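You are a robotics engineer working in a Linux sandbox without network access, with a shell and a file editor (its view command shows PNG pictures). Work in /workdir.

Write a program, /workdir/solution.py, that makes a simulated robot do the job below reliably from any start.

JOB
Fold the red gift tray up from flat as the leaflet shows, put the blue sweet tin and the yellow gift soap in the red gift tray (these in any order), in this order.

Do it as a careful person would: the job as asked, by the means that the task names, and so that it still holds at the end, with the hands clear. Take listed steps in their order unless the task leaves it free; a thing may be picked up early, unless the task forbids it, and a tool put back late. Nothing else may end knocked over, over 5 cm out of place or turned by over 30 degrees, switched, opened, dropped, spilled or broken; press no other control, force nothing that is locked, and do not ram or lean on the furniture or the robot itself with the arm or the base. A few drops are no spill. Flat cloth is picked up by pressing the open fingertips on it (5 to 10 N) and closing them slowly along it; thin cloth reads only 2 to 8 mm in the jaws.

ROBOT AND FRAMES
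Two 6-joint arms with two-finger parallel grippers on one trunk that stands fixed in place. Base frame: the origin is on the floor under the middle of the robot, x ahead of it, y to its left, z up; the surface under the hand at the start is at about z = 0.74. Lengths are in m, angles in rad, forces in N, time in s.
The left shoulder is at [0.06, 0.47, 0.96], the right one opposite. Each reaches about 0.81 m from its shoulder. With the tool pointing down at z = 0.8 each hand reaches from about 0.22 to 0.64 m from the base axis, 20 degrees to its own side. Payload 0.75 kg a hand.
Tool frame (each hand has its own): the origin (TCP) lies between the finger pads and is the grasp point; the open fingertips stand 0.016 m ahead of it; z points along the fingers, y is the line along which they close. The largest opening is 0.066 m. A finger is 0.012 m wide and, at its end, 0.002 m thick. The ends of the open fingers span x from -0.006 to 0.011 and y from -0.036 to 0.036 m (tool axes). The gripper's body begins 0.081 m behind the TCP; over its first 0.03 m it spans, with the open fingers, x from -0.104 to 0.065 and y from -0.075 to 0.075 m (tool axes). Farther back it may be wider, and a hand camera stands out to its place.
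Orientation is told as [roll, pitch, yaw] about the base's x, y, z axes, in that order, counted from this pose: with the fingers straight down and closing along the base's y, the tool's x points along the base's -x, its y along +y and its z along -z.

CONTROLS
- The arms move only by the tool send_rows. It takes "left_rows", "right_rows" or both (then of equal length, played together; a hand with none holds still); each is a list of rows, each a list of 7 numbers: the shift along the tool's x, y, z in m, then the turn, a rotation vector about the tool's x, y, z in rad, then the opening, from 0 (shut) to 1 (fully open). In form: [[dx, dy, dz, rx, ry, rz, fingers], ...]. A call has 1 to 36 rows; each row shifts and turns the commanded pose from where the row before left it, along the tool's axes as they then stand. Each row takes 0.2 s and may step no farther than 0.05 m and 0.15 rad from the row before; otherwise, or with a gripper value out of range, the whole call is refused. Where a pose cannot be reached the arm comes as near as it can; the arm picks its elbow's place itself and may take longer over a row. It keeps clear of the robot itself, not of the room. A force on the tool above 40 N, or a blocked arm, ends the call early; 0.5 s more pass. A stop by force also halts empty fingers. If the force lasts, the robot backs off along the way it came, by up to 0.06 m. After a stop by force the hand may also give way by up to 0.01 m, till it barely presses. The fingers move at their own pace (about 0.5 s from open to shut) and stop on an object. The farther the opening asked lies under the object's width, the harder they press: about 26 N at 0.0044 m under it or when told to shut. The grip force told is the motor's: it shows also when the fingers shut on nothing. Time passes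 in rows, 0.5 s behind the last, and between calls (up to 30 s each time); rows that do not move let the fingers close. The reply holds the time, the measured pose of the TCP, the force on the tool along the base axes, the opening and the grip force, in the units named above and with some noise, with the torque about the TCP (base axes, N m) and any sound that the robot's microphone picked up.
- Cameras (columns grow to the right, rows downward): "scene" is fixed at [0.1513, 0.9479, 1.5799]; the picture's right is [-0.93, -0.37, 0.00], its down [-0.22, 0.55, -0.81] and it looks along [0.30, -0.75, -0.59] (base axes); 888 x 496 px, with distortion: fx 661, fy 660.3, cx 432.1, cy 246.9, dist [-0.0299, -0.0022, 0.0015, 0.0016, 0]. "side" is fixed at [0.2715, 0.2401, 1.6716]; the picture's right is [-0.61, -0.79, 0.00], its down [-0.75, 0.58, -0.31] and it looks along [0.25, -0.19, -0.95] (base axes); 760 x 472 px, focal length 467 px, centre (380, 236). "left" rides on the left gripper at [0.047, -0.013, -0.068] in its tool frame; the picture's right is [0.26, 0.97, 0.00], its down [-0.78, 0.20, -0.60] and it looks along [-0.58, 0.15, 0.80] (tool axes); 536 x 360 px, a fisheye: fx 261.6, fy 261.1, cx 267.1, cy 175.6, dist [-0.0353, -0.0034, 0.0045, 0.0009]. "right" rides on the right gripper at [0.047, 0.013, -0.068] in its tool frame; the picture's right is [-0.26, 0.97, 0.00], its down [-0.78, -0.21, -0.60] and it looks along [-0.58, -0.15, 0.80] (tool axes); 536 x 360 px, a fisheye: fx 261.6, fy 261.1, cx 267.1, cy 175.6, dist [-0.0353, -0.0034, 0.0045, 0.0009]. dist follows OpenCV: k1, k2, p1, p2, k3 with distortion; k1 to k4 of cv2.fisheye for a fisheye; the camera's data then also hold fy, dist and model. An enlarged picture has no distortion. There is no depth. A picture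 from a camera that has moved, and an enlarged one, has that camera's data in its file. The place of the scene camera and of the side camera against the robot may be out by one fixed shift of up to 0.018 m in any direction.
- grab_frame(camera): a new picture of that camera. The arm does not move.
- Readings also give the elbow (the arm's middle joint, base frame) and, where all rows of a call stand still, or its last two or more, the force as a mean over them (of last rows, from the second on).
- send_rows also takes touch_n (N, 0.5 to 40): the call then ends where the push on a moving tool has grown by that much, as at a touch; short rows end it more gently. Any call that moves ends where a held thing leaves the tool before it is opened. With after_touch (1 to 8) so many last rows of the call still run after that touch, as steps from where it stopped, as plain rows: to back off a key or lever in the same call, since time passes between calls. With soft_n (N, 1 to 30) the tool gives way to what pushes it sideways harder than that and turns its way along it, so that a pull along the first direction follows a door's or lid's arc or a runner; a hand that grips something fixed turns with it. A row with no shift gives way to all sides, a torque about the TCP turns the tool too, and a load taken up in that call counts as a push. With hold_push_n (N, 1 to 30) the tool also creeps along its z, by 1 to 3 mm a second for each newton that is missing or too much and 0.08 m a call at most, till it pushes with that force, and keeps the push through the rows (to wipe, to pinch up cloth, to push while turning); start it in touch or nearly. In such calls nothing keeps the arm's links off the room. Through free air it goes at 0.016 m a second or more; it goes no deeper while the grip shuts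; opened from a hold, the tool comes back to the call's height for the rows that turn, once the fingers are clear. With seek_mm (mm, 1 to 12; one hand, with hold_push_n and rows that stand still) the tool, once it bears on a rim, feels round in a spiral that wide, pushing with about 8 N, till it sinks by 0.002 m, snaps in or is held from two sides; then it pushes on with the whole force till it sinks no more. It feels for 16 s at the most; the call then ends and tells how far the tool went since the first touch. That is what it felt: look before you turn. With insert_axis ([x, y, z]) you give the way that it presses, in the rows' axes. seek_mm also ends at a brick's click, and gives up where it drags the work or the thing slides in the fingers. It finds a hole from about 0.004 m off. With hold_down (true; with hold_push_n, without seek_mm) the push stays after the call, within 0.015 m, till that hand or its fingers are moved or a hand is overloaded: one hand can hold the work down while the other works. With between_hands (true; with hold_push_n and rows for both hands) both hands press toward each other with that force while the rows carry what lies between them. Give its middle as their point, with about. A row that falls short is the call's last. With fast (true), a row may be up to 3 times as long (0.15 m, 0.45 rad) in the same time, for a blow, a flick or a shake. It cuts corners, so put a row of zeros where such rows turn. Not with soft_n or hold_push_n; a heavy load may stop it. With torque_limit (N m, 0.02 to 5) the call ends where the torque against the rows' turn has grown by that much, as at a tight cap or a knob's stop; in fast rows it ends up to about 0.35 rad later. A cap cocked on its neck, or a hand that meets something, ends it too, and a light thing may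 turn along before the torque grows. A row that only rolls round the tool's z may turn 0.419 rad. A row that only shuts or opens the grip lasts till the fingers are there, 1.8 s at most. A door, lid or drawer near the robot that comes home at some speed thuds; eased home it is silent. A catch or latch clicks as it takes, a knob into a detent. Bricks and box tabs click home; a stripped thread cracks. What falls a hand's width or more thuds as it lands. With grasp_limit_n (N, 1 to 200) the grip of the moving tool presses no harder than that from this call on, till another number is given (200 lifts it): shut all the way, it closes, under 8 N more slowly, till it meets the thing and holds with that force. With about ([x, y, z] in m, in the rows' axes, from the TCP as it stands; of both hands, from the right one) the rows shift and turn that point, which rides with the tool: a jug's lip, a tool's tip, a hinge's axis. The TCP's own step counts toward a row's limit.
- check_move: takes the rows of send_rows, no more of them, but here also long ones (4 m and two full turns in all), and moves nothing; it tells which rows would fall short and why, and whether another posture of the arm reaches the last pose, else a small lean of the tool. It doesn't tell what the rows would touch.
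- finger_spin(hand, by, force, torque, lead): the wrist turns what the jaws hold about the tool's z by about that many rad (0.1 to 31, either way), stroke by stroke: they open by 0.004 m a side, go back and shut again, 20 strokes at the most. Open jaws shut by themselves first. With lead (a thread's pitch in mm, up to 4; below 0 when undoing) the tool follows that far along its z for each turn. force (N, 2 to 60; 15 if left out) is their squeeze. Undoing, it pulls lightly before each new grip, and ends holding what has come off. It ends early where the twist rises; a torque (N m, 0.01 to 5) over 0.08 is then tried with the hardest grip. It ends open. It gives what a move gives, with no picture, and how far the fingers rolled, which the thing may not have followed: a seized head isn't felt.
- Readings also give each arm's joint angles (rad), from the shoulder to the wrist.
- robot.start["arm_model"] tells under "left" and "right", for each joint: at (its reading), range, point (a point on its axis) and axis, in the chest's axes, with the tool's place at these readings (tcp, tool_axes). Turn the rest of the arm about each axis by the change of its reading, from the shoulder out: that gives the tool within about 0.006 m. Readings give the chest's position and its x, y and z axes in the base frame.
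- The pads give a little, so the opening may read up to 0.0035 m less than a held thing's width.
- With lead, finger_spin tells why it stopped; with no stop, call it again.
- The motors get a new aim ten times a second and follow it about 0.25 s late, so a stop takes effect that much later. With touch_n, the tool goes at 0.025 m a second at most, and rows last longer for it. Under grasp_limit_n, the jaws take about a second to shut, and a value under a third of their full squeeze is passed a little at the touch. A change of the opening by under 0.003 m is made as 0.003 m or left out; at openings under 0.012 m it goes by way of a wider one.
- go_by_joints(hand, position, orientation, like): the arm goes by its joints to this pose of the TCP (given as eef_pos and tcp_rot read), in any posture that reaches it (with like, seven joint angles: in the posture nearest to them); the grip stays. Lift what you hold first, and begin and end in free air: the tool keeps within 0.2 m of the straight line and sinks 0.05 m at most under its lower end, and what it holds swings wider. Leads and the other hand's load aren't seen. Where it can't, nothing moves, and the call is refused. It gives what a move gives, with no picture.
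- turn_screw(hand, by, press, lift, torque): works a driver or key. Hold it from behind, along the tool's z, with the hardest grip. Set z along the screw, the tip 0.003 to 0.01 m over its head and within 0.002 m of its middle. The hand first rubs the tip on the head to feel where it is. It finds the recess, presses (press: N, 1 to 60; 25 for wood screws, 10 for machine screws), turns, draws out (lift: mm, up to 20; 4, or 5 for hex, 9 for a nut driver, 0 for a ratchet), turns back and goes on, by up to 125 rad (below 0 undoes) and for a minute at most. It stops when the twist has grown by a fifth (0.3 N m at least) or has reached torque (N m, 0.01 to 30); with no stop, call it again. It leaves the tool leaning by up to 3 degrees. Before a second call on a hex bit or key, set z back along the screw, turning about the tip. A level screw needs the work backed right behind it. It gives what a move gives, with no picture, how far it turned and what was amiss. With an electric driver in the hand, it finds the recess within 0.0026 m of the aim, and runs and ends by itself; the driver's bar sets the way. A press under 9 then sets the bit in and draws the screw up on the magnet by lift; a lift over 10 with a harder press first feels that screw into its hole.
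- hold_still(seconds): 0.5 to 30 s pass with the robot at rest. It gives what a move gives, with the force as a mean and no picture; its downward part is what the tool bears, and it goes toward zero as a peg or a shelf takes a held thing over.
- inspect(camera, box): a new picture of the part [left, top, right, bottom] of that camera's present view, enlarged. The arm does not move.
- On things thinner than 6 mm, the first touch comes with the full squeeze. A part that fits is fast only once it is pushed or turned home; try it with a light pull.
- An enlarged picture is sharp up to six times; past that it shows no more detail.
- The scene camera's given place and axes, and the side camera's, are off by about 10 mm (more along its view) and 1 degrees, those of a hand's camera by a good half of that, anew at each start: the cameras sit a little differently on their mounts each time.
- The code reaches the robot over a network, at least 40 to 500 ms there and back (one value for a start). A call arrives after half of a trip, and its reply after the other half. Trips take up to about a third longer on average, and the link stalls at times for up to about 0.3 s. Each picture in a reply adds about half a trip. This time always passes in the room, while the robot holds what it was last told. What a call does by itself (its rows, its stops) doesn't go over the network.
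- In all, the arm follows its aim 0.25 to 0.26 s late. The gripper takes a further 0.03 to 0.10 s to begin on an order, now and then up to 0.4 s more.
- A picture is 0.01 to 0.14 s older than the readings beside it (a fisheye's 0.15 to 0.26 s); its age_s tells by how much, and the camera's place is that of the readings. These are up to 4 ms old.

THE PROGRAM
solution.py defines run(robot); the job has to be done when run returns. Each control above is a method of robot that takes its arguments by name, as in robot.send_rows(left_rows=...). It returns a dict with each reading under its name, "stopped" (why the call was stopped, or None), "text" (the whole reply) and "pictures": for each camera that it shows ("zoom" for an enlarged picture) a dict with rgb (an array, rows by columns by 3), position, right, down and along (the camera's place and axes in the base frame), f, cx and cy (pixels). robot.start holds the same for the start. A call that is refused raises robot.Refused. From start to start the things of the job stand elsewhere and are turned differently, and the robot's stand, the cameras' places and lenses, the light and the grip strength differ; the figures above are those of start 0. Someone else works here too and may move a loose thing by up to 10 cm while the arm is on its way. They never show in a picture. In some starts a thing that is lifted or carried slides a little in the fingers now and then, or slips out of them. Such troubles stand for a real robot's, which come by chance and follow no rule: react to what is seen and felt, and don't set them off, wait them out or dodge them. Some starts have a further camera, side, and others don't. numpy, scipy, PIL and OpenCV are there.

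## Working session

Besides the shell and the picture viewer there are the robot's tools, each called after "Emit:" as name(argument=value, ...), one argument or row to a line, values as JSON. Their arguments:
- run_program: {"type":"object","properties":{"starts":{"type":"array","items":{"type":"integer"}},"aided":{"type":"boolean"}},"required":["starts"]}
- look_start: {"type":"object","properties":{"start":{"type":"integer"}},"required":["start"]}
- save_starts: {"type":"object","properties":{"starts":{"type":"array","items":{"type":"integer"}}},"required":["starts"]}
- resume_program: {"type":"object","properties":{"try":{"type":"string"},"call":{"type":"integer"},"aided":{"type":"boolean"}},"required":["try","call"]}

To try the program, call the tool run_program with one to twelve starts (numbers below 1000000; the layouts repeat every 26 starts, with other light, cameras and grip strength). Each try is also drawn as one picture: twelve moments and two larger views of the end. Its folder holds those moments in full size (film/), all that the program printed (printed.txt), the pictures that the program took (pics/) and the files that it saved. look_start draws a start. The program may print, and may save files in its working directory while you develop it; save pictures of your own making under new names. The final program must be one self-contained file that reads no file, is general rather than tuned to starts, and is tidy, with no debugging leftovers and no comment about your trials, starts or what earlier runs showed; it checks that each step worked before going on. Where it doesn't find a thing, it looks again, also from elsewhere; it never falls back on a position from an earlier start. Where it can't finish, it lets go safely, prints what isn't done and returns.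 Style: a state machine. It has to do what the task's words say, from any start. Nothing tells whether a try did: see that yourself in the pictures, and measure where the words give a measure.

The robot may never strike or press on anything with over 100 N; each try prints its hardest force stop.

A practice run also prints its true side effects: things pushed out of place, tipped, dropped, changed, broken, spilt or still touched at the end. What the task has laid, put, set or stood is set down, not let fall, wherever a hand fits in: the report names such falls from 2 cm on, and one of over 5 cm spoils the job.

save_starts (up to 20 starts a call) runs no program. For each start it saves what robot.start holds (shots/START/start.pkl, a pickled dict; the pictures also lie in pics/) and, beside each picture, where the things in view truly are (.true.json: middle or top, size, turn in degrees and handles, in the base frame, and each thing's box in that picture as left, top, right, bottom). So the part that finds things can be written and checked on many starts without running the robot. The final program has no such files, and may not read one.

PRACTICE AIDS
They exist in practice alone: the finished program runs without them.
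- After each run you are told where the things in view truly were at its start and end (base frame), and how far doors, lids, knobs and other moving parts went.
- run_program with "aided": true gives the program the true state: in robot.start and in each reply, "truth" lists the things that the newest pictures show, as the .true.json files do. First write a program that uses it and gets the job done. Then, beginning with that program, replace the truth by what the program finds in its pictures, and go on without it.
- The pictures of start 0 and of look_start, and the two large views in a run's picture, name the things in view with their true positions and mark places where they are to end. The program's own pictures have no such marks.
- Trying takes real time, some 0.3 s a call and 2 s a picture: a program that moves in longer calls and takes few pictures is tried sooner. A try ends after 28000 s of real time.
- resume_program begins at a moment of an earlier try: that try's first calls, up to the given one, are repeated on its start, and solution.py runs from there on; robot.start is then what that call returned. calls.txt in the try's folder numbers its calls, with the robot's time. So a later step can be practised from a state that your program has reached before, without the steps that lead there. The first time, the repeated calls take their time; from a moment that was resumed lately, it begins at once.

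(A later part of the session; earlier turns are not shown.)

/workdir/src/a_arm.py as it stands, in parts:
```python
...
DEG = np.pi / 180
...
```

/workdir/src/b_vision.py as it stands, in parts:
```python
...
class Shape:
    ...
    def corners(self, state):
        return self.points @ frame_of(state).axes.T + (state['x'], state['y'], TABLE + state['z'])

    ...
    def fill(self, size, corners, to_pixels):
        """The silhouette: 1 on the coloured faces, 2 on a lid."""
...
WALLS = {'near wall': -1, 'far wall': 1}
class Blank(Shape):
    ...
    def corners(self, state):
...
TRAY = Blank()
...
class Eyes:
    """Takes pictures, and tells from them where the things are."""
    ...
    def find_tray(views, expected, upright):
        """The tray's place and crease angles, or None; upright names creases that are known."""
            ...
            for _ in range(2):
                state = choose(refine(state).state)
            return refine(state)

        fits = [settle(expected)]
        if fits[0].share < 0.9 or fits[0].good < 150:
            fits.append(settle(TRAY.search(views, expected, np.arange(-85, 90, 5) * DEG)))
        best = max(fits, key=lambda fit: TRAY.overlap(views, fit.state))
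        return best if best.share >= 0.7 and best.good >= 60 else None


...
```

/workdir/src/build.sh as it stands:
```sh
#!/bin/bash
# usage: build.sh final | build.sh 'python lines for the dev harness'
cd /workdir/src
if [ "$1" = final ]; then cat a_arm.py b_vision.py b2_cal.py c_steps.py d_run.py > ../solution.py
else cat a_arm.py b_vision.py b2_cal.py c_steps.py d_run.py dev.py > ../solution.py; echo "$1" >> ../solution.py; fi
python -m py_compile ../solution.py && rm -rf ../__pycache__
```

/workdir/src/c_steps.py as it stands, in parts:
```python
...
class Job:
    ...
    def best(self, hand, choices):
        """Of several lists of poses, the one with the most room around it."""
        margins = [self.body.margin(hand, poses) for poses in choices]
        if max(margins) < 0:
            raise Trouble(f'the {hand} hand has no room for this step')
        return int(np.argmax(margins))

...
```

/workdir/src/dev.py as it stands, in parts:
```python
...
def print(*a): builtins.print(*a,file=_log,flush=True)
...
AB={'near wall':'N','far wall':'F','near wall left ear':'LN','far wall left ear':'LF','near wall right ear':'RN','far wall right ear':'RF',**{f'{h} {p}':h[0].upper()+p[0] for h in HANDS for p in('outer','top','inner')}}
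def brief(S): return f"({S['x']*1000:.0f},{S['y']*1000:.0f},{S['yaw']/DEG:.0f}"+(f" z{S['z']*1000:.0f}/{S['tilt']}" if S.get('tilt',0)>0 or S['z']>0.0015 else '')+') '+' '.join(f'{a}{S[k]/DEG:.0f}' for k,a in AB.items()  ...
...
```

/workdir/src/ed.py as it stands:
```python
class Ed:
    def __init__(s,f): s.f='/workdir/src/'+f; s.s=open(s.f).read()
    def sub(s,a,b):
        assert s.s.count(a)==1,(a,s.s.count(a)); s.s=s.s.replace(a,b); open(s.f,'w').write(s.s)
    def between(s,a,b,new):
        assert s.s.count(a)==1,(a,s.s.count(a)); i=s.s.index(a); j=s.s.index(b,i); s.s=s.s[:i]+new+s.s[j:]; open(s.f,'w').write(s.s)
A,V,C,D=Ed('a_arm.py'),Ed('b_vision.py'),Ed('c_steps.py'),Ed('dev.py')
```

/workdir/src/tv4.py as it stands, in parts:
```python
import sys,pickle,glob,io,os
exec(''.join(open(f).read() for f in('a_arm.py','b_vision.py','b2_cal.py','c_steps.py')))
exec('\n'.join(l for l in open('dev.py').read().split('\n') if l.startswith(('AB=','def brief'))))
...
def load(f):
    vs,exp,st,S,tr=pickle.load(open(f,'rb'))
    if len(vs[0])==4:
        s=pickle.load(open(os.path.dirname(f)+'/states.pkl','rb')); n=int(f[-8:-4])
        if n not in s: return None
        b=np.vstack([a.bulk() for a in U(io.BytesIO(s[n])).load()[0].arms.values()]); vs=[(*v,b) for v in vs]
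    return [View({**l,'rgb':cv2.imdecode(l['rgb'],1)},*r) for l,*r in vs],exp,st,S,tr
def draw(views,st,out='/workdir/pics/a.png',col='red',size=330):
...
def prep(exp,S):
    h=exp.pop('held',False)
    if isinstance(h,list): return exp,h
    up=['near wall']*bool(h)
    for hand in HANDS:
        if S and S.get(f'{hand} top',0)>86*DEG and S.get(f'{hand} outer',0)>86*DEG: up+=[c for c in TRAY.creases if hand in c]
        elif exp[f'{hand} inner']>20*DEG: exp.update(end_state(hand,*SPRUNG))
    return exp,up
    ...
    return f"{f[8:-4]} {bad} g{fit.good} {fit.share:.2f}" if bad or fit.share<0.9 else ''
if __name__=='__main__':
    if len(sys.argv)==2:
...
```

```bash
cd /workdir/src; cat > tv7.py <<'E'
import sys
exec(open('tv4.py').read().split("if __name__")[0].replace("best.share >= 0.7","best.share >= 0"))
src=open('b_vision.py').read().replace("best.share >= 0.7 and best.good >= 60","True")
exec(src)
views,exp,st,S,tr=load(sys.argv[1]); exp,up=prep(exp,S); print(up)
fit=Eyes.find_tray(views,exp,up); draw(views,fit.state); print(brief(exp),'|',brief(fit.state),fit.good,fit.share,'|',S and brief(S))
E
python tv7.py ../runs/074_start11/look0171.pkl; cp ../pics/a.png ../pics/b.png; python tv7.py ../runs/074_start11/look0375.pkl; cd ..; ./lg 074_start11
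```

```text
['near wall']
(390,-40,0) N77 F89 | (400,-37,0) N89 F97 155 0.4122340425531915 | (394,-37,0) N88 F88 LF-9 RF-9
['near wall left ear', 'near wall right ear', 'far wall left ear', 'far wall right ear', 'left outer', 'left top', 'left inner', 'right outer', 'right top', 'right inner']
(386,-14,1) N88 F94 LN89 LF89 RN89 RF89 Lo89 Lt89 Li89 Ro89 Rt89 Ri89 | (383,-15,1) N92 F90 LN89 LF89 RN89 RF89 Lo89 Lt89 Li89 Ro89 Rt89 Ri89 325 0.6989247311827957 | (386,-13,1) N89 F89 LN90 LF90 RN90 RF90 Lo90 Lt87 Li93 Ro90 Rt87 Ri93
[0 0s] STATE calibrate
CAL 19 misfit 0.95 l [-0.4  0.1 -0.6  1.   1.8 -3.6] [ 0.  2. -3.  3. -2. -9.] r [-0.1 -0.1 -0.2  1.1  0.6  2.1] [ 0. -2. -1.  3.  2. -7.]
[50 114s] SEEN (456,44,-22)  1.00  TRUE (457,44,-22) 
[50 114s] STATE set_aside blue sweet tin
[68 147s] SEEN (456,44,-22)  1.00  TRUE (457,44,-22) 
[68 147s] STATE set_aside yellow gift soap
[86 181s] SEEN (456,44,-22)  1.00  TRUE (457,44,-22) 
[86 181s] STATE drag_blank far wall
[95 208s] SEEN (380,8,-2)  0.99  TRUE (382,8,-2) 
[95 208s] STATE raise_wall far wall
   EXTRA 111 ['LOST']
   EXTRA 124 ['LOST']
[134 325s] SEEN (422,1,0) F90 0.91  TRUE (423,2,0) F88 LF-10 RF-9
[134 325s] STATE raise_wall near wall
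   EXTRA 150 ['LOST']
[166 416s] SEEN (390,1,-0) N77 F89 0.77  TRUE (392,2,0) N76 F88 LF-9 RF-9
[166 416s] STATE fold_ear right near wall
[171 432s] SEEN None  TRUE (394,-37,0) N88 F88 LF-9 RF-9
[178 445s] SEEN (391,-38,1) N77 F88 0.76  TRUE (393,-38,0) N76 F88 LF-9 RF-9
fold_ear right near wall: the tray had to be let go
[193 469s] SEEN (392,-39,0) N77 F88 0.70  TRUE (393,-38,0) N76 F88 LF-9 RF-9
[193 469s] STATE fold_ear right near wall
[207 522s] SEEN (391,-38,0) N89 F88 RN88 0.83  TRUE (393,-38,0) N88 F88 LF-9 RN88 RF-9
[207 522s] STATE fold_ear right far wall
[219 561s] SEEN (391,-38,0) N89 F89 RN88 RF88 0.90  TRUE (393,-37,0) N88 F88 LF-9 RN88 RF87
[219 561s] STATE fold_ear left near wall
[226 574s] SEEN (391,-38,0) N77 F89 RN88 RF88 0.73  TRUE (393,-37,0) N76 F88 LF-9 RN88 RF87
[231 590s] SEEN (391,37,-1) N89 F89 RN88 RF88 0.90  TRUE (392,37,-1) N88 F88 LF-9 RN88 RF87
[242 632s] SEEN (391,37,-1) N89 F89 LN88 RN88 RF88 0.93  TRUE (392,38,0) N88 F88 LN88 LF-9 RN88 RF87
[242 632s] STATE fold_ear left far wall
[254 671s] SEEN (393,36,-1) N89 F89 LN88 LF88 RN88 RF88 0.97  TRUE (394,37,-1) N88 F88 LN88 LF88 RN88 RF87
[254 671s] STATE raise_end left
[257 675s] SEEN (390,24,0) N89 F89 LN88 LF88 RN88 RF88 0.98  TRUE (391,25,0) N88 F88 LN88 LF88 RN88 RF87
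[267 711s] SEEN (387,20,0) N89 F88 LN89 LF89 RN88 RF88 Lo47 0.95  TRUE (390,20,0) N89 F88 LN89 LF89 RN88 RF87 Lo46
[267 711s] STATE roll_end left
   EXTRA 272 ['LOST']
   EXTRA 276 ['LOST']
   EXTRA 282 ['heard: click, click']
[290 761s] SEEN (387,19,-0) N89 F89 LN89 LF89 RN88 RF88 Lo89 Lt89 Li89 0.95  TRUE (389,19,0) N88 F88 LN90 LF90 RN88 RF87 Lo90 Lt87 Li93
[290 761s] STATE raise_end right
[298 775s] SEEN (388,19,-0) N88 F90 LN89 LF89 RN88 RF88 Lo89 Lt89 Li89 0.96  TRUE (390,20,0) N88 F88 LN90 LF90 RN88 RF87 Lo90 Lt87 Li93
[303 788s] SEEN (391,-17,0) N89 F89 LN89 LF89 RN88 RF88 Lo89 Lt89 Li89 0.89  TRUE (393,-16,0) N88 F88 LN90 LF90 RN88 RF87 Lo90 Lt87 Li93
[313 824s] SEEN (384,-16,1) N89 F86 LN89 LF89 RN89 RF89 Lo89 Lt89 Li89 Ro48 0.80  TRUE (390,-13,0 z1/1) N90 F88 LN90 LF90 RN89 RF89 Lo90 Lt8
[313 824s] STATE roll_end right
   EXTRA 320 ['LOST']
   EXTRA 322 ['LOST']
   EXTRA 327 ['heard: click, click']
[335 874s] SEEN (385,-13,1) N89 F92 LN89 LF89 RN89 RF89 Lo89 Lt89 Li89 Ro89 Rt89 Ri89 0.77  TRUE (386,-13,1 z1/1) N89 F89 LN90 LF90 RN90 RF9
[335 874s] STATE put_in blue sweet tin
[343 888s] SEEN (386,-14,1) N88 F94 LN89 LF89 RN89 RF89 Lo89 Lt89 Li89 Ro89 Rt89 Ri89 0.80  TRUE (386,-13,1) N89 F89 LN90 LF90 RN90 RF90 Lo9
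[355 912s] SEEN (384,-12,1) N89 F91 LN89 LF89 RN89 RF89 Lo89 Lt89 Li89 Ro89 Rt89 Ri89 0.91  TRUE (386,-13,1) N89 F89 LN90 LF90 RN90 RF90 Lo9
[363 925s] SEEN (386,-14,1) N88 F94 LN89 LF89 RN89 RF89 Lo89 Lt89 Li89 Ro89 Rt89 Ri89 0.79  TRUE (386,-13,1) N89 F89 LN90 LF90 RN90 RF90 Lo9
[363 925s] STATE put_in yellow gift soap
[375 949s] SEEN None  TRUE (386,-13,1) N89 F89 LN90 LF90 RN90 RF90 Lo90 Lt87 Li93 Ro90 Rt87 Ri93
put_in yellow gift soap: the tray is not to be seen
   EXTRA 378 ["stopped in row 13 (R): the force on the tool changed by as much as was asked; the commanded pose now lies on the row's line, 
letting go with the R: stopped in row 13 (right hand): the force on the tool changed by as much as was asked; the commanded pose now lies on
[393 984s] SEEN (385,-13,1) N94 F92 LN89 LF89 RN89 RF89 Lo89 Lt89 Li89 Ro89 Rt89 Ri89 0.87  TRUE (386,-13,1) N89 F89 LN90 LF90 RN90 RF90 Lo9
The tray is folded, and the tin and the soap are in it.
[393 984s] END (386,-13,1) N89 F89 LN90 LF90 RN90 RF90 Lo90 Lt87 Li93 Ro90 Rt87 Ri93
```

View /workdir/pics/b.png

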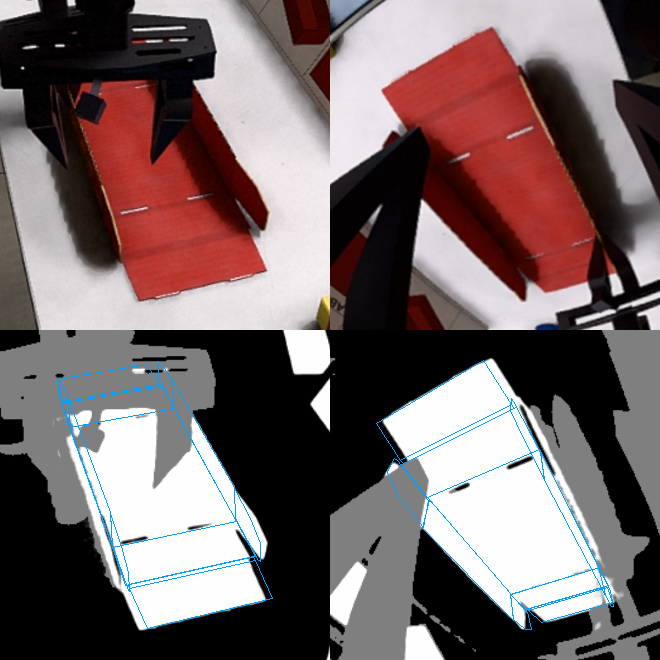

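View /workdir/pics/a.png

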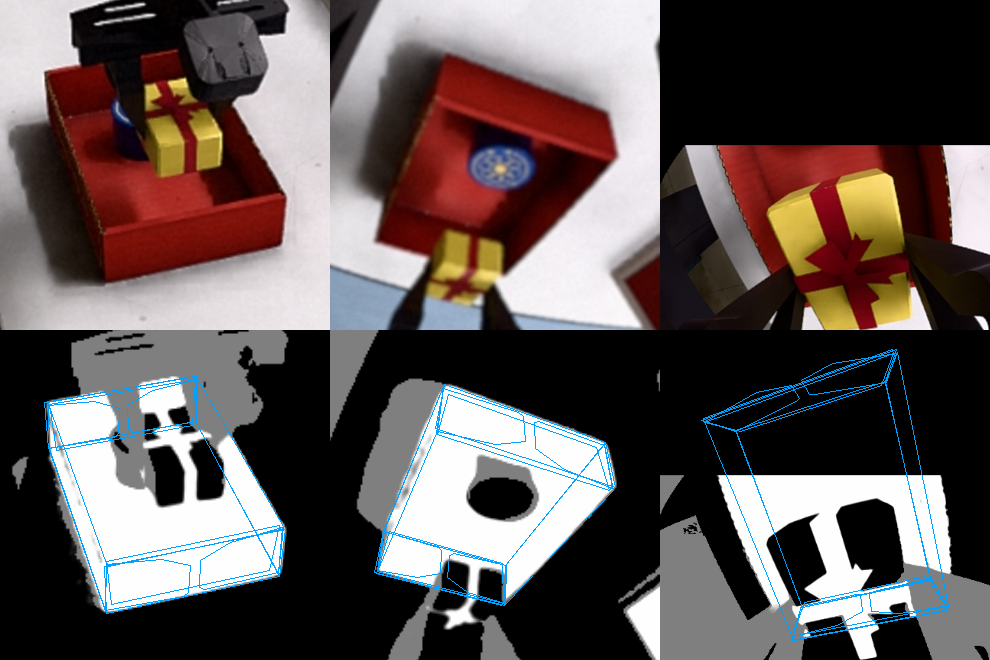

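```bash
cd /workdir/src; nproc; ls ../runs/07*/look*.pkl | wc -l; ls ../runs/06*/look*.pkl | wc -l; cat > tv8.py <<'E'
import sys
exec(open('tv4.py').read().split("if __name__")[0])
def strength(v):
    white = np.percentile(v.rgb[::4, ::4].min(-1), 90)
    bright = v.rgb[::4, ::4][v.rgb[::4, ::4].min(-1) >= white].mean(0)
    r, g, b = np.moveaxis(v.rgb / bright, -1, 0)
    return (r - np.maximum(g, b)) / (r + 0.06), r
for d in sorted(glob.glob('../runs/07[04]_*')):
    fs=sorted(glob.glob(d+'/look*.pkl'))
    o=''
    for f in (fs[0],fs[len(fs)//2]):
        r=load(f)
        if not r or not r[3]: continue
        views,exp,st,S,tr=r
        for v in views[:2]:
            s,rr=strength(v); m=TRAY.fill(v.size,TRAY.corners({**exp,**S}),v.project)
            inn=(cv2.erode(m,np.ones((7,7),np.uint8))>0)&(v.arms==0)
            ring=(cv2.dilate(m,np.ones((15,15),np.uint8))>0)&(cv2.dilate(m,np.ones((7,7),np.uint8))==0)&(v.arms==0)
            if inn.sum()>50: o+=' | '+' '.join(f'{x*100:3.0f}' for x in np.percentile(s[inn],[3,15,50]))+f' m{np.median(s[s>0.3])*100:3.0f} r{np.percentile(s[ring],95)*100:3.0f}'
    print(d[8:].ljust(12),o)
E
python tv8.py
```

```text
2
391
298
070_start10   |  59  63  65 m 64 r  3 |  51  64  67 m 65 r  1 |  52  65  69 m 66 r  5 |  45  64  72 m 70 r  3
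070_start17   |  64  65  66 m 63 r -0 |  63  66  68 m 67 r  0 |  59  65  67 m 64 r -0 |  59  67  72 m 69 r  6
070_start2    |  55  58  60 m 59 r  0 |  55  58  61 m 60 r  1 |  56  58  60 m 60 r  0 |  57  59  62 m 61 r  0
070_start3    |  58  61  63 m 62 r  3 |  58  61  63 m 61 r  4 |  43  63  65 m 62 r 32 |  61  64  67 m 63 r 44
070_start4    |  56  58  61 m 61 r  1 |  56  60  63 m 60 r  8 |  57  61  64 m 65 r  1 |  55  61  69 m 63 r  6
070_start5    |  45  62  64 m 64 r 19 |  40  61  63 m 62 r 55 |  55  64  67 m 65 r  7 |  34  62  68 m 66 r  1
070_start6    |  56  62  66 m 62 r  1 |  60  60  62 m 63 r  3 |  52  61  63 m 60 r  1 |  60  61  63 m 65 r  6
070_start8    |  36  61  65 m 62 r 12 |  55  61  64 m 61 r  1 |  30  67  71 m 61 r  6 |   4  62  69 m 64 r  3
074_start11   |  56  60  63 m 62 r 21 |  59  62  65 m 64 r  1 |  58  59  61 m 65 r  1
074_start12   |  57  62  64 m 62 r  0 |  60  63  66 m 62 r  1 |  62  65  68 m 63 r  0 |  60  64  69 m 65 r  4
074_start13   |  47  61  65 m 64 r  4 |  50  64  68 m 67 r  5
074_start14   |  56  61  63 m 61 r  0 |  59  61  64 m 62 r  1 |  52  64  67 m 62 r  1 |  58  63  68 m 66 r  4
074_start2    |  54  58  60 m 59 r  0 |  55  59  62 m 60 r  1 |  54  58  63 m 63 r  1 |  56  59  67 m 65 r  4
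074_start3    |  58  61  63 m 62 r  3 |  60  62  64 m 62 r  4 |  43  63  66 m 63 r 48 |  60  64  67 m 64 r 40
074_start7    |  59  62  64 m 62 r  2 |  61  64  66 m 63 r  1 |  59  64  70 m 64 r  3 |  59  63  69 m 67 r  1
074_start9    |  56  61  63 m 58 r 10 |  59  62  64 m 62 r  7 |  58  63  66 m 56 r  0 |  57  64  69 m 65 r  5
```

```bash
cd /workdir/src; cat > tv9.py <<'E'
import sys
exec(open('tv4.py').read().split("if __name__")[0])
src=open('b_vision.py').read().replace("best.share >= 0.7 and best.good >= 60","True")
for a,b in eval(sys.argv[1]):
    assert a in src,a; src=src.replace(a,b)
exec(src)
def ev(f):
    try: r=load(f)
    except Exception as e: return None
    if not r or not r[3]: return
    views,exp,st,S,tr=r; fit=Eyes.find_tray(views,*prep(exp,S)); s=fit.state
    return f[8:-4],1000*np.hypot(s['x']-S['x'],s['y']-S['y']),abs(s['yaw']-S['yaw'])/DEG,max(abs(s[k]-S.get(k,0)) for k in WALLS)/DEG,max(abs(s[k]-max(0,S.get(k,0))) for k in AB if k not in WALLS and not k.endswith(('top','inner')))/DEG,fit.share,fit.good
import multiprocessing as mp; cv2.setNumThreads(1)
r=[x for x in mp.Pool().map(ev,sys.argv[2:]) if x]
a=np.array([x[1:] for x in r]); np.set_printoptions(precision=2,suppress=True); print(len(r)); print(np.percentile(a[:,:4],[50,90,99,100],axis=0).T); print(np.percentile(a[:,4:],[0,1,10,50],axis=0).T)
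for x in r:
    if x[1]>6 or x[3]>8 or x[4]>12 or x[5]<0.75: print(x[0],np.array(x[1:]))
E
time python tv9.py "[]" ../runs/07[04]*/look*.pkl
```

```text
391
[[ 3.57  7.61 11.72 12.21]
 [ 0.29  0.63  1.07  1.26]
 [ 1.25  4.57  6.96  9.2 ]
 [ 0.69  1.09  5.7  88.83]]
[[  0.41   0.76   0.85   0.96]
 [155.   221.6  286.   436.  ]]
070_start10/look0048 [  6.35   0.06   0.06   0.09   1.   486.  ]
070_start10/look0065 [  6.33   0.03   0.04   0.08   1.   484.  ]
070_start10/look0077 [  6.03   0.42   0.11   0.11   1.   533.  ]
070_start10/look0124 [  6.24   0.3    1.24   0.79   1.   521.  ]
070_start10/look0155 [  6.07   0.41   0.87   0.35   0.94 450.  ]
070_start10/look0160 [  6.43   0.1    1.29   0.3    0.99 329.  ]
070_start10/look0171 [  6.85   0.49   0.88   0.3    0.98 296.  ]
070_start10/look0183 [  6.48   0.09   1.41   0.4    0.96 297.  ]
070_start10/look0271 [  6.25   0.29   0.8    0.6    0.95 361.  ]
070_start10/look0325 [  7.25   0.19   1.69   0.94   0.96 472.  ]
070_start10/look0345 [  6.52   0.02   1.85   0.77   0.92 585.  ]
070_start17/look0211 [  6.99   0.1    6.57   0.49   0.83 567.  ]
070_start3/look0205 [  8.7    0.07   1.52   0.75   0.9  278.  ]
070_start3/look0216 [  7.16   0.14   0.93   0.8    0.86 276.  ]
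070_start3/look0228 [  7.1    0.81   1.12   0.8    0.87 308.  ]
070_start3/look0243 [  8.55   0.18   1.21  33.52   0.85 276.  ]
070_start3/look0255 [  8.72   0.29   1.23  58.9    0.85 294.  ]
070_start3/look0273 [  7.57   0.2    0.93  59.86   0.92 501.  ]
070_start3/look0293 [  6.37   0.36   1.3   88.83   0.86 444.  ]
070_start5/look0048 [  9.55   0.64   0.04   0.11   1.   523.  ]
070_start5/look0065 [  9.56   0.62   0.01   0.11   1.   521.  ]
070_start5/look0073 [  7.28   0.93   0.07   0.09   0.99 565.  ]
070_start5/look0109 [  8.05   1.14   1.24   0.38   0.99 542.  ]
070_start5/look0143 [  6.87   0.7    2.51   0.34   0.9  310.  ]
070_start5/look0154 [  6.28   0.2    2.26   0.39   0.98 304.  ]
070_start5/look0166 [  6.32   0.25   1.92   1.1    0.97 344.  ]
070_start5/look0173 [  7.27   0.37   1.09   1.08   0.98 533.  ]
070_start5/look0178 [  7.5    0.51   1.44   1.09   0.98 361.  ]
070_start5/look0189 [  8.52   0.85   1.2    1.29   0.99 353.  ]
070_start5/look0201 [  7.85   0.92   1.14   1.4    0.96 356.  ]
070_start5/look0204 [  7.48   0.55   1.22   1.4    0.96 358.  ]
070_start5/look0214 [  7.14   0.36   1.02   1.39   0.98 358.  ]
070_start5/look0235 [  6.14   1.09   1.79   1.38   0.95 391.  ]
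070_start5/look0242 [  7.37   0.69   1.88   1.39   0.96 675.  ]
070_start5/look0247 [  6.85   0.54   1.8    1.4    0.96 354.  ]
070_start5/look0257 [  6.37   1.06   1.21   1.2    0.92 315.  ]
070_start5/look0285 [  6.93   0.97   1.82   0.87   0.98 703.  ]
070_start5/look0304 [  7.01   1.01   1.81   0.8    0.97 690.  ]
070_start5/look0316 [  7.44   1.16   1.47   0.87   0.97 438.  ]
070_start5/look0324 [  7.06   1.03   4.99   0.87   0.97 699.  ]
070_start5/look0336 [  8.03   0.9    1.65   0.76   0.82 423.  ]
070_start5/look0344 [  7.27   1.01   5.24   0.88   0.97 690.  ]
070_start8/look0048 [ 12.01   0.22   0.16   0.12   1.   493.  ]
070_start8/look0067 [ 12.21   0.21   0.1    0.09   1.   498.  ]
070_start8/look0079 [ 11.56   0.25   0.32   0.12   0.99 539.  ]
070_start8/look0091 [ 10.83   0.31   0.28   0.08   0.98 542.  ]
070_start8/look0129 [ 12.07   0.16   1.33   0.39   0.99 529.  ]
070_start8/look0162 [ 11.49   0.04   1.4    0.4    0.99 524.  ]
070_start8/look0191 [  7.09   0.17   6.85   0.38   0.88 723.  ]
070_start8/look0196 [ 11.68   0.39   1.66   0.45   0.92 327.  ]
070_start8/look0207 [ 12.11   0.28   1.68   0.8    0.94 316.  ]
070_start8/look0219 [ 11.49   0.45   0.99   0.8    0.92 307.  ]
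070_start8/look0226 [  8.07   0.34   4.43   0.77   0.9  721.  ]
070_start8/look0231 [ 10.72   0.04   1.47   0.8    0.98 323.  ]
070_start8/look0242 [ 10.57   0.25   1.39   0.8    0.97 306.  ]
070_start8/look0254 [ 11.26   0.09   0.88   1.     0.95 321.  ]
070_start8/look0257 [ 10.83   0.28   1.98   1.     0.95 328.  ]
070_start8/look0267 [ 10.69   0.28   1.07   1.15   0.95 323.  ]
070_start8/look0288 [ 10.     0.11   0.52   0.9    0.95 343.  ]
070_start8/look0295 [ 11.4    0.17   6.72   0.9    0.99 718.  ]
070_start8/look0300 [ 11.24   0.06   1.36   0.9    0.94 370.  ]
070_start8/look0310 [ 11.44   0.53   1.47   0.95   0.94 378.  ]
070_start8/look0338 [ 10.46   0.16   1.19   0.72   0.9  399.  ]
070_start8/look0345 [ 10.73   0.51   6.18   0.83   0.97 793.  ]
070_start8/look0362 [ 10.85   0.51   6.01   0.84   0.97 768.  ]
070_start8/look0374 [ 11.33   0.31   1.64   0.78   0.94 558.  ]
070_start8/look0382 [ 10.6    0.47   5.7    0.86   0.97 794.  ]
070_start8/look0394 [ 11.03   0.61   1.8    0.81   0.88 522.  ]
070_start8/look0402 [ 10.89   0.48   4.96   0.82   0.97 790.  ]
074_start11/look0171 [  5.72   0.28   9.2    0.34   0.41 155.  ]
074_start11/look0193 [  1.67   0.17   0.85   0.22   0.7  324.  ]
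074_start11/look0226 [  2.23   0.04   1.42   0.59   0.73 377.  ]
074_start11/look0313 [  6.53   0.69   1.67   2.61   0.8  303.  ]
074_start11/look0375 [  3.25   0.16   3.18   0.8    0.7  325.  ]
074_start13/look0050 [  7.09   0.24   0.18   0.09   1.   558.  ]
074_start13/look0067 [  6.99   0.24   0.2    0.09   1.   556.  ]
074_start13/look0075 [  6.01   0.34   0.18   0.1    1.   551.  ]
074_start13/look0113 [  7.18   0.61   0.93   0.22   0.99 544.  ]
074_start13/look0147 [  6.9    0.57   1.21   0.36   0.94 313.  ]
074_start13/look0158 [  7.29   0.04   1.05   0.4    0.96 291.  ]
074_start13/look0170 [  7.34   0.01   1.04   0.4    0.96 307.  ]
074_start13/look0177 [  6.33   0.05   0.73   0.45   0.99 516.  ]
074_start13/look0263 [  6.11   0.11   1.3    0.63   0.96 701.  ]
074_start13/look0278 [  6.14   0.5    0.28   1.55   0.8  388.  ]
074_start13/look0328 [  7.03   0.2    1.14   0.73   0.96 495.  ]
074_start2/look0146 [  6.29   0.54   6.92   0.55   0.81 629.  ]
074_start3/look0210 [  8.23   0.47   1.04   0.3    0.88 292.  ]
074_start3/look0221 [  7.45   0.6    0.73   0.4    0.89 286.  ]
074_start3/look0233 [  7.4    0.53   1.57   0.4    0.88 317.  ]
074_start3/look0236 [  6.67   0.13   1.34   0.4    0.88 312.  ]
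074_start3/look0246 [  8.     0.07   1.25   1.8    0.77 275.  ]
074_start3/look0268 [  8.04   0.77   1.86   0.66   0.85 336.  ]
074_start3/look0276 [  6.07   0.48   1.43   0.88   0.92 613.  ]
074_start3/look0291 [  6.23   0.3    1.29   1.52   0.87 315.  ]
074_start3/look0327 [  7.43   0.32   6.22   0.79   0.92 635.  ]
074_start3/look0347 [  7.61   0.34   6.25   0.85   0.9  649.  ]
074_start3/look0359 [ 10.41   0.24   2.98   0.94   0.77 402.  ]
074_start3/look0367 [  7.34   0.34   5.86   0.81   0.92 651.  ]
074_start9/look0195 [  7.08   0.02   8.04   0.53   0.78 586.  ]
real	4m41.932s
user	8m40.527s
sys	0m3.681s
```

```bash
cd /workdir/src; python - <<'E'
s=open('tv9.py').read()
s=s.replace("1000*np.hypot(s['x']-S['x'],s['y']-S['y'])","1000*(s['x']-S['x'])+1000j*(s['y']-S['y'])")
s=s.replace("a=np.array(","med={k:np.mean([x[1] for x in r if x[0].split('/')[0]==k][:3]) for k in {x[0].split('/')[0] for x in r}}\nr=[(x[0],abs(x[1]-med[x[0].split('/')[0]]),*x[2:]) for x in r]\na=np.array(")
s=s.replace("x[1]>6 or","x[1]>5.5 or")
open('tv9.py','w').write(s)
E
F="../runs/074_start11/look* ../runs/074_start3/look* ../runs/074_start13/look* ../runs/074_start9/look* ../runs/070_start8/look* ../runs/070_start5/look*"
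python tv9.py "[]" $F; python tv9.py "[('/ (r + 0.06) / 0.37','/ (r + 0.06) / np.interp(r, (0.35, 0.8), (0.5, 0.37))')]" $F
```

```text
154
[[1.21 2.85 6.62 7.13]
 [0.26 0.75 1.15 1.26]
 [1.3  5.16 7.78 9.2 ]
 [0.64 1.1  1.66 2.61]]
[[  0.41   0.7    0.82   0.95]
 [155.   213.08 283.9  400.5 ]]
074_start11/look0171 [  7.13   0.28   9.2    0.34   0.41 155.  ]
074_start11/look0193 [  1.16   0.17   0.85   0.22   0.7  324.  ]
074_start11/look0226 [  1.47   0.04   1.42   0.59   0.73 377.  ]
074_start11/look0375 [  2.44   0.16   3.18   0.8    0.7  325.  ]
074_start3/look0359 [  6.09   0.24   2.98   0.94   0.77 402.  ]
074_start9/look0195 [  6.69   0.02   8.04   0.53   0.78 586.  ]
070_start5/look0138 [  6.56   1.26   7.55   0.64   0.81 582.  ]
154
[[ 1.25  2.74  6.8   7.44]
 [ 0.29  0.78  1.17  1.25]
 [ 2.23  5.69  7.87 10.7 ]
 [ 0.62  1.1   1.66  2.59]]
[[  0.62   0.73   0.86   0.96]
 [183.   202.72 283.9  405.  ]]
074_start11/look0171 [  7.44   0.06  10.7    0.33   0.62 183.  ]
074_start11/look0231 [  4.51   0.84   6.74   0.59   0.73 214.  ]
074_start11/look0375 [  3.17   0.13   2.67   0.76   0.72 317.  ]
074_start9/look0195 [  6.72   0.03   7.87   0.53   0.78 576.  ]
070_start5/look0138 [  6.88   1.25   7.47   0.58   0.82 577.  ]
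```

```bash
cd /workdir/src; sed -i 's/^exec(src)/src=src.replace("\/ (r + 0.06) \/ 0.37","\/ (r + 0.06) \/ np.interp(r, (0.35, 0.8), (0.5, 0.37))"); exec(src)/; s/draw(views,fit.state)/draw(views,fit.state,size=560)/' tv7.py; python tv7.py ../runs/074_start11/look0171.pkl
```

```text
['near wall']
(390,-40,0) N77 F89 | (401,-37,0) N89 F98 183 0.6182432432432432 | (394,-37,0) N88 F88 LF-9 RF-9
```

View /workdir/pics/a.png

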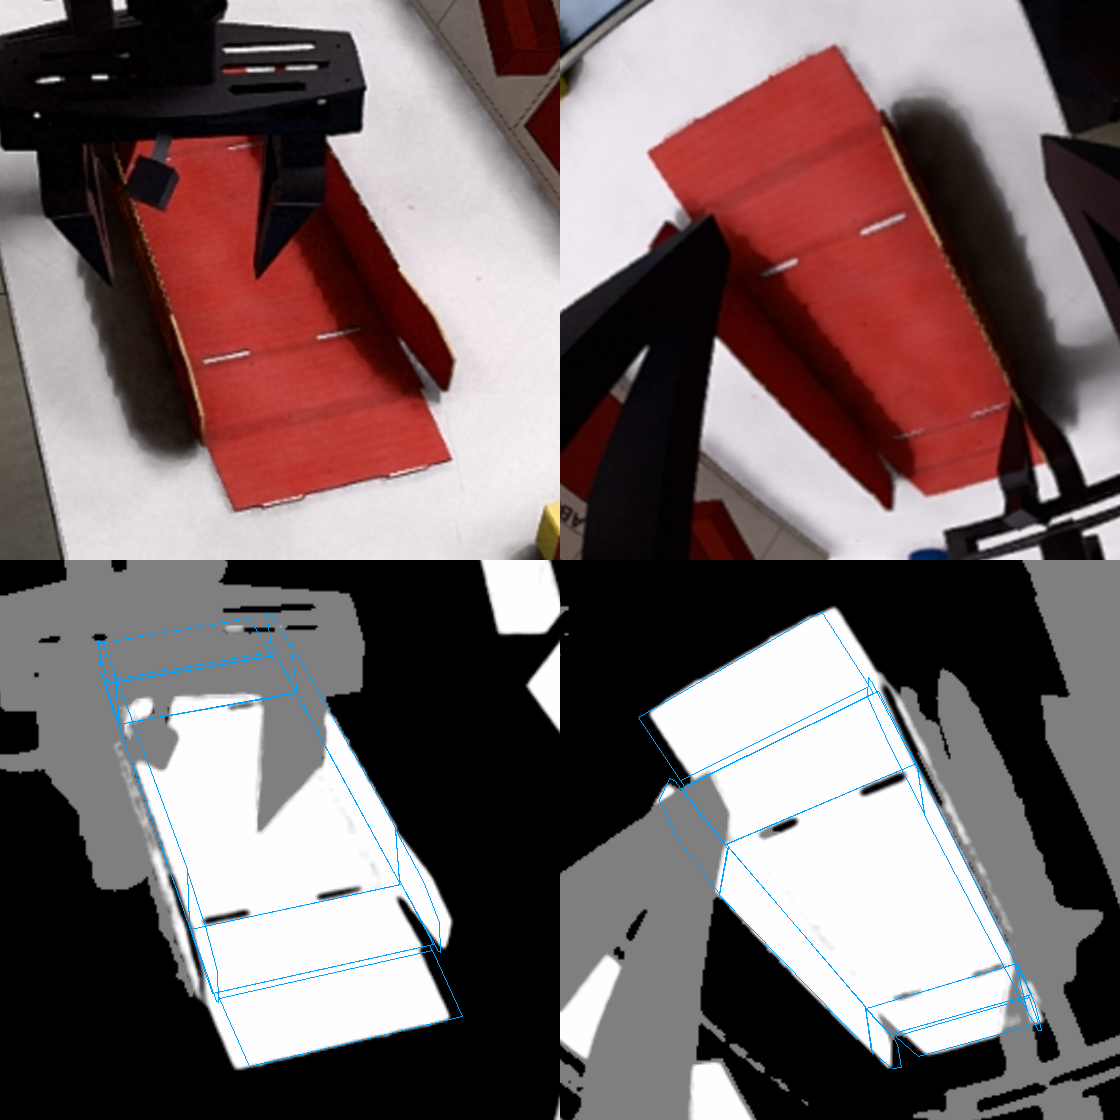

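```bash
cd /workdir/src; F="../runs/074_start11/look* ../runs/074_start3/look* ../runs/074_start13/look* ../runs/074_start9/look* ../runs/070_start8/look* ../runs/070_start5/look*"
CL="('            plain = np.maximum(r,','            share = cv2.morphologyEx(share, cv2.MORPH_CLOSE, np.ones((5, 5))) if name == \"red\" else share\n            plain = np.maximum(r,')"
python tv9.py "[$CL]" $F; python tv9.py "[$CL,('/ (r + 0.06) / 0.37','/ (r + 0.06) / np.interp(r, (0.35, 0.8), (0.5, 0.37))')]" $F;  python tv9.py "[('(r - np.maximum(g, b)) / (r + 0.06) / 0.37','(r - np.maximum(0.4*g+0.6*b, b)) / (r + 0.06) / np.interp(r, (0.35, 0.8), (0.52, 0.37))')]" $F
```

```text
154
[[1.16 2.79 6.35 6.67]
 [0.26 0.72 1.16 1.24]
 [1.34 5.01 7.25 8.07]
 [0.63 1.12 1.61 2.64]]
[[  0.69   0.73   0.82   0.95]
 [167.   214.67 279.3  400.  ]]
074_start11/look0193 [  0.89   0.11   1.48   0.2    0.74 288.  ]
074_start11/look0226 [  1.41   0.01   1.56   0.59   0.72 380.  ]
074_start11/look0313 [  5.54   0.73   1.58   2.64   0.78 295.  ]
074_start11/look0375 [  2.94   0.16   2.96   0.76   0.69 323.  ]
074_start3/look0246 [  3.61   0.09   1.67   1.7    0.74 277.  ]
074_start3/look0359 [  6.12   0.24   2.91   0.95   0.77 406.  ]
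074_start9/look0195 [  6.67   0.02   8.07   0.53   0.77 589.  ]
070_start5/look0138 [  6.6    1.24   7.62   0.68   0.83 596.  ]
154
[[1.24 2.58 5.73 6.91]
 [0.29 0.78 1.18 1.26]
 [2.3  5.59 7.53 7.88]
 [0.64 1.1  1.68 2.61]]
[[  0.72   0.76   0.87   0.97]
 [168.   210.67 285.6  408.5 ]]
074_start11/look0226 [  2.44   0.27   4.14   0.61   0.72 406.  ]
074_start11/look0375 [  3.97   0.2    2.78   0.77   0.73 322.  ]
074_start9/look0195 [  6.67   0.02   7.88   0.53   0.79 580.  ]
070_start5/look0138 [  6.91   1.26   7.49   0.62   0.83 584.  ]
154
[[1.15 2.5  6.21 7.29]
 [0.28 0.8  1.18 1.25]
 [2.08 5.02 7.72 8.07]
 [0.61 1.06 1.47 2.44]]
[[  0.72   0.77   0.87   0.96]
 [163.   210.67 278.1  397.5 ]]
074_start11/look0226 [  1.41   0.01   2.33   0.6    0.72 380.  ]
074_start9/look0195 [  7.02   0.05   8.07   0.53   0.77 575.  ]
070_start5/look0138 [  7.29   1.25   7.67   0.57   0.82 577.  ]
```

```bash
cd /workdir; grep -l "slipped out" runs/*/log.txt 2>/dev/null | head -20; grep -h "slipped out\|no longer where\|not in the fingers" runs/0[67]*/log.txt | sort | uniq -c; grep -c . src/*.py | head -8; awk 'length>100{print FILENAME":"FNR": "length}' src/a_arm.py src/b_vision.py src/b2_cal.py src/c_steps.py | wc -l; ls runs/074_start3 | grep -v pkl; git -C /workdir status 2>&1 | head -1; grep -n "0.37" src/b_vision.py
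```

```text
      4 fold_ear left far wall: the ear is not in the fingers
      2 fold_ear left near wall: the ear is not in the fingers
      1 fold_ear right far wall: the ear is not in the fingers
      1 fold_ear right far wall: the near wall is not in the fingers
      2 fold_ear right near wall: the near wall is not in the fingers
     10 raise_wall far wall: the wall is not in the fingers
      3 raise_wall near wall: the wall is not in the fingers
      3 set_aside blue sweet tin: the blue sweet tin is no longer where it was
      1 set_aside yellow gift soap: the yellow gift soap is not in the fingers
src/a_arm.py:357
src/b2_cal.py:27
src/b_vision.py:342
src/c_steps.py:601
src/d_run.py:2
src/dev.py:102
src/e.py:66
src/ed.py:7
36
calls.txt
film
film.png
log.txt
pics
printed.txt
solution.py
bash: line 306: git: command not found
48:            strength = {'red': lambda: (r - np.maximum(g, b)) / (r + 0.06) / 0.37,
```

```bash
cd /workdir; ./st 074; grep -h "gift " runs/07[04]*/log.txt | grep -v None | awk '{print $2, $6,$7,$8,$9}' | tr -d '[].' | awk '{e=sqrt($2*$2+$3*$3); if (e>15) print}' | head -30
```

```text
== 074_start11
0:calib_c. 50:set_a.bst 68:set_a.ygs 86:drag_b.fw 95:raise_w.fw 134:raise_w.nw 166:fold_e.rnw 
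  >[171 432s] SEEN None  TRUE (394,-37,0) N88 F88 LF-9 RF-9
  >fold_ear right near wall: the tray had to be let go
 193:fold_e.rnw 207:fold_e.rfw 219:fold_e.lnw 242:fold_e.lfw 254:raise_e.l 267:roll_e.l 
  !282 ['heard: click, click']
 290:raise_e.r 313:roll_e.r 
  !327 ['heard: click, click']
 335:put_i.bst 363:put_i.ygs 
  >[375 949s] SEEN None  TRUE (386,-13,1) N89 F89 LN90 LF90 RN90 RF90 Lo90 Lt87 Li93 Ro90 Rt87 Ri93
  >put_in yellow gift soap: the tray is not to be seen
  !378 ["stopped in row 13 (right hand): changed by as much as was asked
  >letting go with the right hand: stopped in row 13 (right hand): the force on the tool changed by as much as was asked
  >The tray is folded, and the tin and the soap are in it.
  >[393 984s] END (386,-13,1) N89 F89 LN90 LF90 RN90 RF90 Lo90 Lt87 Li93 Ro90 Rt87 Ri93
== 074_start12
0:calib_c. 50:set_a.ygs 67:drag_b.fw 75:raise_w.fw 109:raise_w.nw 143:fold_e.rnw 159:fold_e.rfw 171:fold_e.lnw 194:fold_e.lfw 206:raise_e.l 219:roll_e.l 
  !234 ['heard: click, click']
 242:raise_e.r 265:roll_e.r 
  !278 ['heard: click, click']
 286:put_i.bst 314:put_i.ygs 
  >The tray is folded, and the tin and the soap are in it.
  >[334 836s] END (385,-16,1) N89 F89 LN90 LF90 RN90 RF90 Lo90 Lt87 Li92 Ro90 Rt87 Ri92
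== 074_start13
0:calib_c. 50:set_a.ygs 67:drag_b.fw 75:raise_w.fw 113:raise_w.nw 142:fold_e.rnw 158:fold_e.rfw 170:fold_e.lnw 193:fold_e.lfw 205:raise_e.l 218:roll_e.l 
  !247 ['heard: click, click']
 255:raise_e.r 278:roll_e.r 
  !301 ['heard: click, click']
 308:put_i.bst 336:put_i.ygs 
  >The tray is folded, and the tin and the soap are in it.
  >[356 836s] END (381,-15,0) N89 F89 LN90 LF90 RN90 RF90 Lo90 Lt87 Li93 Ro90 Rt87 Ri93
== 074_start14
0:calib_c. 50:drag_b.fw 59:raise_w.fw 96:raise_w.nw 128:fold_e.rnw 144:fold_e.rfw 156:fold_e.lnw 179:fold_e.lfw 191:raise_e.l 204:roll_e.l 
  !226 ['heard: click, click']
 234:raise_e.r 257:roll_e.r 
  !278 ['heard: click, click']
 286:put_i.bst 314:put_i.ygs 
  >The tray is folded, and the tin and the soap are in it.
  >[334 837s] END (386,-20,-1) N89 F89 LN90 LF90 RN90 RF90 Lo90 Lt87 Li93 Ro90 Rt87 Ri93
== 074_start2
0:calib_c. 50:set_a.ygs 68:drag_b.fw 78:raise_w.fw 114:raise_w.nw 146:fold_e.rnw 162:fold_e.rfw 174:fold_e.lnw 197:fold_e.lfw 209:raise_e.l 222:roll_e.l 
  !236 ['heard: click, click']
 244:raise_e.r 267:roll_e.r 
  !283 ['heard: click, click']
 291:put_i.bst 319:put_i.ygs 
  >The tray is folded, and the tin and the soap are in it.
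  >[339 893s] END (386,-19,-2) N89 F89 LN90 LF90 RN90 RF90 Lo90 Lt87 Li93 Ro90 Rt87 Ri93
== 074_start3
0:calib_c. 50:set_a.bst 67:set_a.ygs 84:drag_b.fw 93:drag_b.fw 101:raise_w.fw 138:raise_w.nw 170:fold_e.rnw 186:fold_e.rfw 198:fold_e.lnw 221:fold_e.lfw 233:raise_e.l 246:roll_e.l 
  !260 ['heard: click, click']
 268:raise_e.r 291:roll_e.r 
  !311 ['heard: click, click']
 319:put_i.bst 347:put_i.ygs 
  >The tray is folded, and the tin and the soap are in it.
  >[367 944s] END (394,-18,0) N89 F89 LN90 LF90 RN90 RF90 Lo90 Lt87 Li92 Ro90 Rt87 Ri93
== 074_start7
0:calib_c. 50:set_a.ygs 67:drag_b.fw 75:raise_w.fw 109:raise_w.nw 141:fold_e.rnw 157:fold_e.rfw 169:fold_e.lnw 192:fold_e.lfw 204:raise_e.l 217:roll_e.l 
  !232 ['heard: click, click']
 240:raise_e.r 263:roll_e.r 
  !277 ['heard: click, click']
 285:put_i.bst 313:put_i.ygs 
  >The tray is folded, and the tin and the soap are in it.
  >[333 820s] END (383,-15,-2) N89 F89 LN90 LF90 RN90 RF90 Lo90 Lt87 Li93 Ro90 Rt87 Ri92
== 074_start9
0:calib_c. 50:set_a.bst 67:set_a.ygs 84:drag_b.fw 93:raise_w.fw 129:raise_w.nw 160:fold_e.rnw 176:fold_e.rfw 188:fold_e.lnw 211:fold_e.lfw 223:raise_e.l 236:roll_e.l 
  !251 ['heard: click, click']
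 259:raise_e.r 282:roll_e.r 
  !295 ['heard: click, click']
 303:put_i.bst 331:put_i.ygs 
  >The tray is folded, and the tin and the soap are in it.
  >[351 954s] END (386,-15,-1) N89 F89 LN90 LF90 RN90 RF90 Lo90 Lt87 Li93 Ro90 Rt87 Ri92
blue  8 25 
blue  9 25 
blue 11 23  
blue 12 25  
blue 12 24  
blue 11 24  
blue 12 25  
blue 12 25  
```

```bash
cd /workdir/src; mkdir -p ../bak/074 && cp *.py ../bak/074/; cat > e.py <<'E'
from ed import *
V.sub("""            strength = {'red': lambda: (r - np.maximum(g, b)) / (r + 0.06) / 0.37,
""","""            strength = {'red': lambda: ((r - np.maximum(g, b)) / (r + 0.06)
                                        / np.interp(r, (0.35, 0.8), (0.5, 0.37))),
""")
V.sub("""            plain = np.maximum(r,""","""            if name == 'red':       # bridges the slots and the card's pale cut edges
                share = cv2.morphologyEx(share, cv2.MORPH_CLOSE, np.ones((5, 5)))
            plain = np.maximum(r,""")
V.sub("best.share >= 0.7 and","best.share >= 0.6 and")
E
python e.py; awk 'length>100{print FILENAME":"FNR": "$0}' a_arm.py b_vision.py b2_cal.py c_steps.py
cat > lint.py <<'E'
import ast,sys,re
s=open('/workdir/solution.py').read(); t=ast.parse(s)
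loads={n.id for n in ast.walk(t) if isinstance(n,ast.Name) and isinstance(n.ctx,ast.Load)}|{n.attr for n in ast.walk(t) if isinstance(n,ast.Attribute) and isinstance(n.ctx,ast.Load)}|{n.value for n in ast.walk(t) if isinstance(n,ast.Constant) and isinstance(n.value,str)}
for n in ast.walk(t):
    if isinstance(n,(ast.FunctionDef,ast.ClassDef)) and n.name not in loads and not n.name.startswith('__'): print('unused def',n.name)
    if isinstance(n,(ast.Import,ast.ImportFrom)):
        for a in n.names:
            if (a.asname or a.name) not in loads: print('unused import',a.name)
    if isinstance(n,ast.Attribute) and isinstance(n.ctx,ast.Store) and n.attr not in loads: print('unused attr',n.attr)
    if isinstance(n,ast.FunctionDef):
        l={m.id for m in ast.walk(n) if isinstance(m,ast.Name) and isinstance(m.ctx,ast.Load)}
        for v in {m.id for m in ast.walk(n) if isinstance(m,ast.Name) and isinstance(m.ctx,ast.Store)}|{a.arg for a in n.args.args}:
            if v not in l and v not in('_','self'): print('unused local',n.name,v)
for n in t.body:
    if isinstance(n,ast.Assign):
        for m in ast.walk(n.targets[0]):
            if isinstance(m,ast.Name) and m.id not in loads: print('unused const',m.id)
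print('long lines',sum(len(l)>100 for l in s.split('\n')),'of',s.count('\n'))
E
./build.sh final; python lint.py
```

```text
a_arm.py:395:         """Rows are relative: in free air, one absolute move makes the commanded pose known again."""
a_arm.py:417:             self.move({hand: aim.but(UP * 0.012) for hand, aim in aims.items()}, step=0.006, dwell=0)
b_vision.py:37:         return np.stack([lens['cx'] + lens['f'] * x, lens['cy'] + lens.get('fy', lens['f']) * y], -1)
b_vision.py:100:         rims = [corners[loop, None] + between * (corners[np.roll(loop, -1)] - corners[loop])[:, None]
b_vision.py:118:         return np.flatnonzero(keep), pixels[keep], (normals * np.sign(behind - ahead)[:, None])[keep]
b_vision.py:179:                 step = -np.linalg.solve(certainty, slopes.T @ (weights * miss) + change / spread ** 2)
b_vision.py:196:         level, half = corners[:, 2].mean(), int(np.ptp(corners[:, :2], axis=0).max() / cell * 0.7) + 12
b_vision.py:209:                 inside, ring = mask == 1, cv2.dilate(mask, np.ones((7, 7), np.uint8)) * (mask == 0) > 0
b_vision.py:211:                 scores = scores + cv2.filter2D(evidence, -1, pattern, borderType=cv2.BORDER_CONSTANT)
b_vision.py:251:             faces.append(np.multiply([(71, -103.3), (123, -103.3), (123, 103.3), (71, 103.3)], (side, 1)))
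b_vision.py:254:                 faces.append(np.multiply([(72.6, 103.3), (121.4, 103.3), (117.7, 146), (105.4, 169.6),
b_vision.py:327:         """The tin's state from the gold ring on its lid, which shows from close by even in glare."""
b_vision.py:336:             return np.max([cv2.warpAffine(gold, np.c_[np.eye(2), s], gold.shape) for s in shifts], 0)
b_vision.py:365:                           if 'ear' in crease.split() and abs(state[crease] - rest * DEG) < 20 * DEG})
b_vision.py:369:             return TRAY.fit(views, {**state, **known}, {'x': 0.02, 'y': 0.02, 'yaw': 0.15, **doubts})
b_vision.py:400:     + [[{f'{wall} {hand} ear': a * DEG} for a in range(0, 121, 15)] for wall in WALLS for hand in HANDS]
b2_cal.py:32:     solution = least_squares(misses, np.zeros(len(doubts)), loss='soft_l1', f_scale=2.5, max_nfev=25)
c_steps.py:69:     """The state machine. Each state is a method that returns the next state, or that and its arguments."""
c_steps.py:183:         """The creases that a hand or the tabs hold at a right angle, and ears behind a raised end."""
c_steps.py:198:         """Poses that show the blank to the hand's camera and tell the most about the arm's errors."""
c_steps.py:203:             rot = turned([*random.uniform(-0.6, 0.6, 2), 0]) @ turned(UP * random.uniform(-3.2, 3.2))
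c_steps.py:209:                 slopes = np.stack([camera_change(arm.true_camera(q), arm.true_camera(q, arm.errors + e))
c_steps.py:210:                                    for e in np.diag(ARM_DOUBT) * 1e-3], 1) * 1e3 / CAMERA_NOISE[:, None]
c_steps.py:223:         self.park(**({'x': 0.33, 'y': 0.36, 'z': 0.95} if self.tries[self.state] % 2 else {'z': 1.0}))
c_steps.py:273:         return steps + [('put_in', name) for name, gift in self.gifts.items() if not self.in_tray(gift)]
c_steps.py:313:                        for y, x, lean in product((0.18, 0.14, 0.10, 0.06), (0, -0.05, 0.05), (0.3, 0.55))]
c_steps.py:320:         self.body.move({hand: path[0].but(force=-press * UP) for hand, path in paths.items()}, step=0.005)
c_steps.py:355:                    + [clamp(place, a) for a in np.linspace(np.pi / 2, FULL_LEAN, 4)[1:]]}, turn=0.07)
c_steps.py:370:         No hand is free for this wall later on, and its ears fit under the ends only if it is upright.
c_steps.py:525:                                                     if b * DEG > inner + 0.1]}, step=0.006, turn=0.05)
c_steps.py:559:                 body.move({hand: self.arms[hand].goal.but(tip=on_rim.tip, force=-press * UP)}, step=0.004)
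c_steps.py:601:             if attempt and norm(pose.tip - aimed.tip) < 0.006 and np.trace(pose.rot.T @ aimed.rot) > 2.97:
c_steps.py:642:         others = [frame_of(state).origin for key, state in self.gifts.items() if state and key != name]
c_steps.py:644:                  for x, y in ((0.52, 0.335), (0.56, 0.335), (0.50, 0.34), (0.60, 0.335), (0.47, 0.33))]
c_steps.py:648:         self.set_down(hand, name, self.bring(hand, name, spot, (LEFT, -LEFT), 0.035 if flat else 0.085))
c_steps.py:654:         if abs(pitch_of(self.grasping('left' if self.gifts[name]['y'] > 0 else 'right', name))) > 0.25:
long lines 36 of 1566
```

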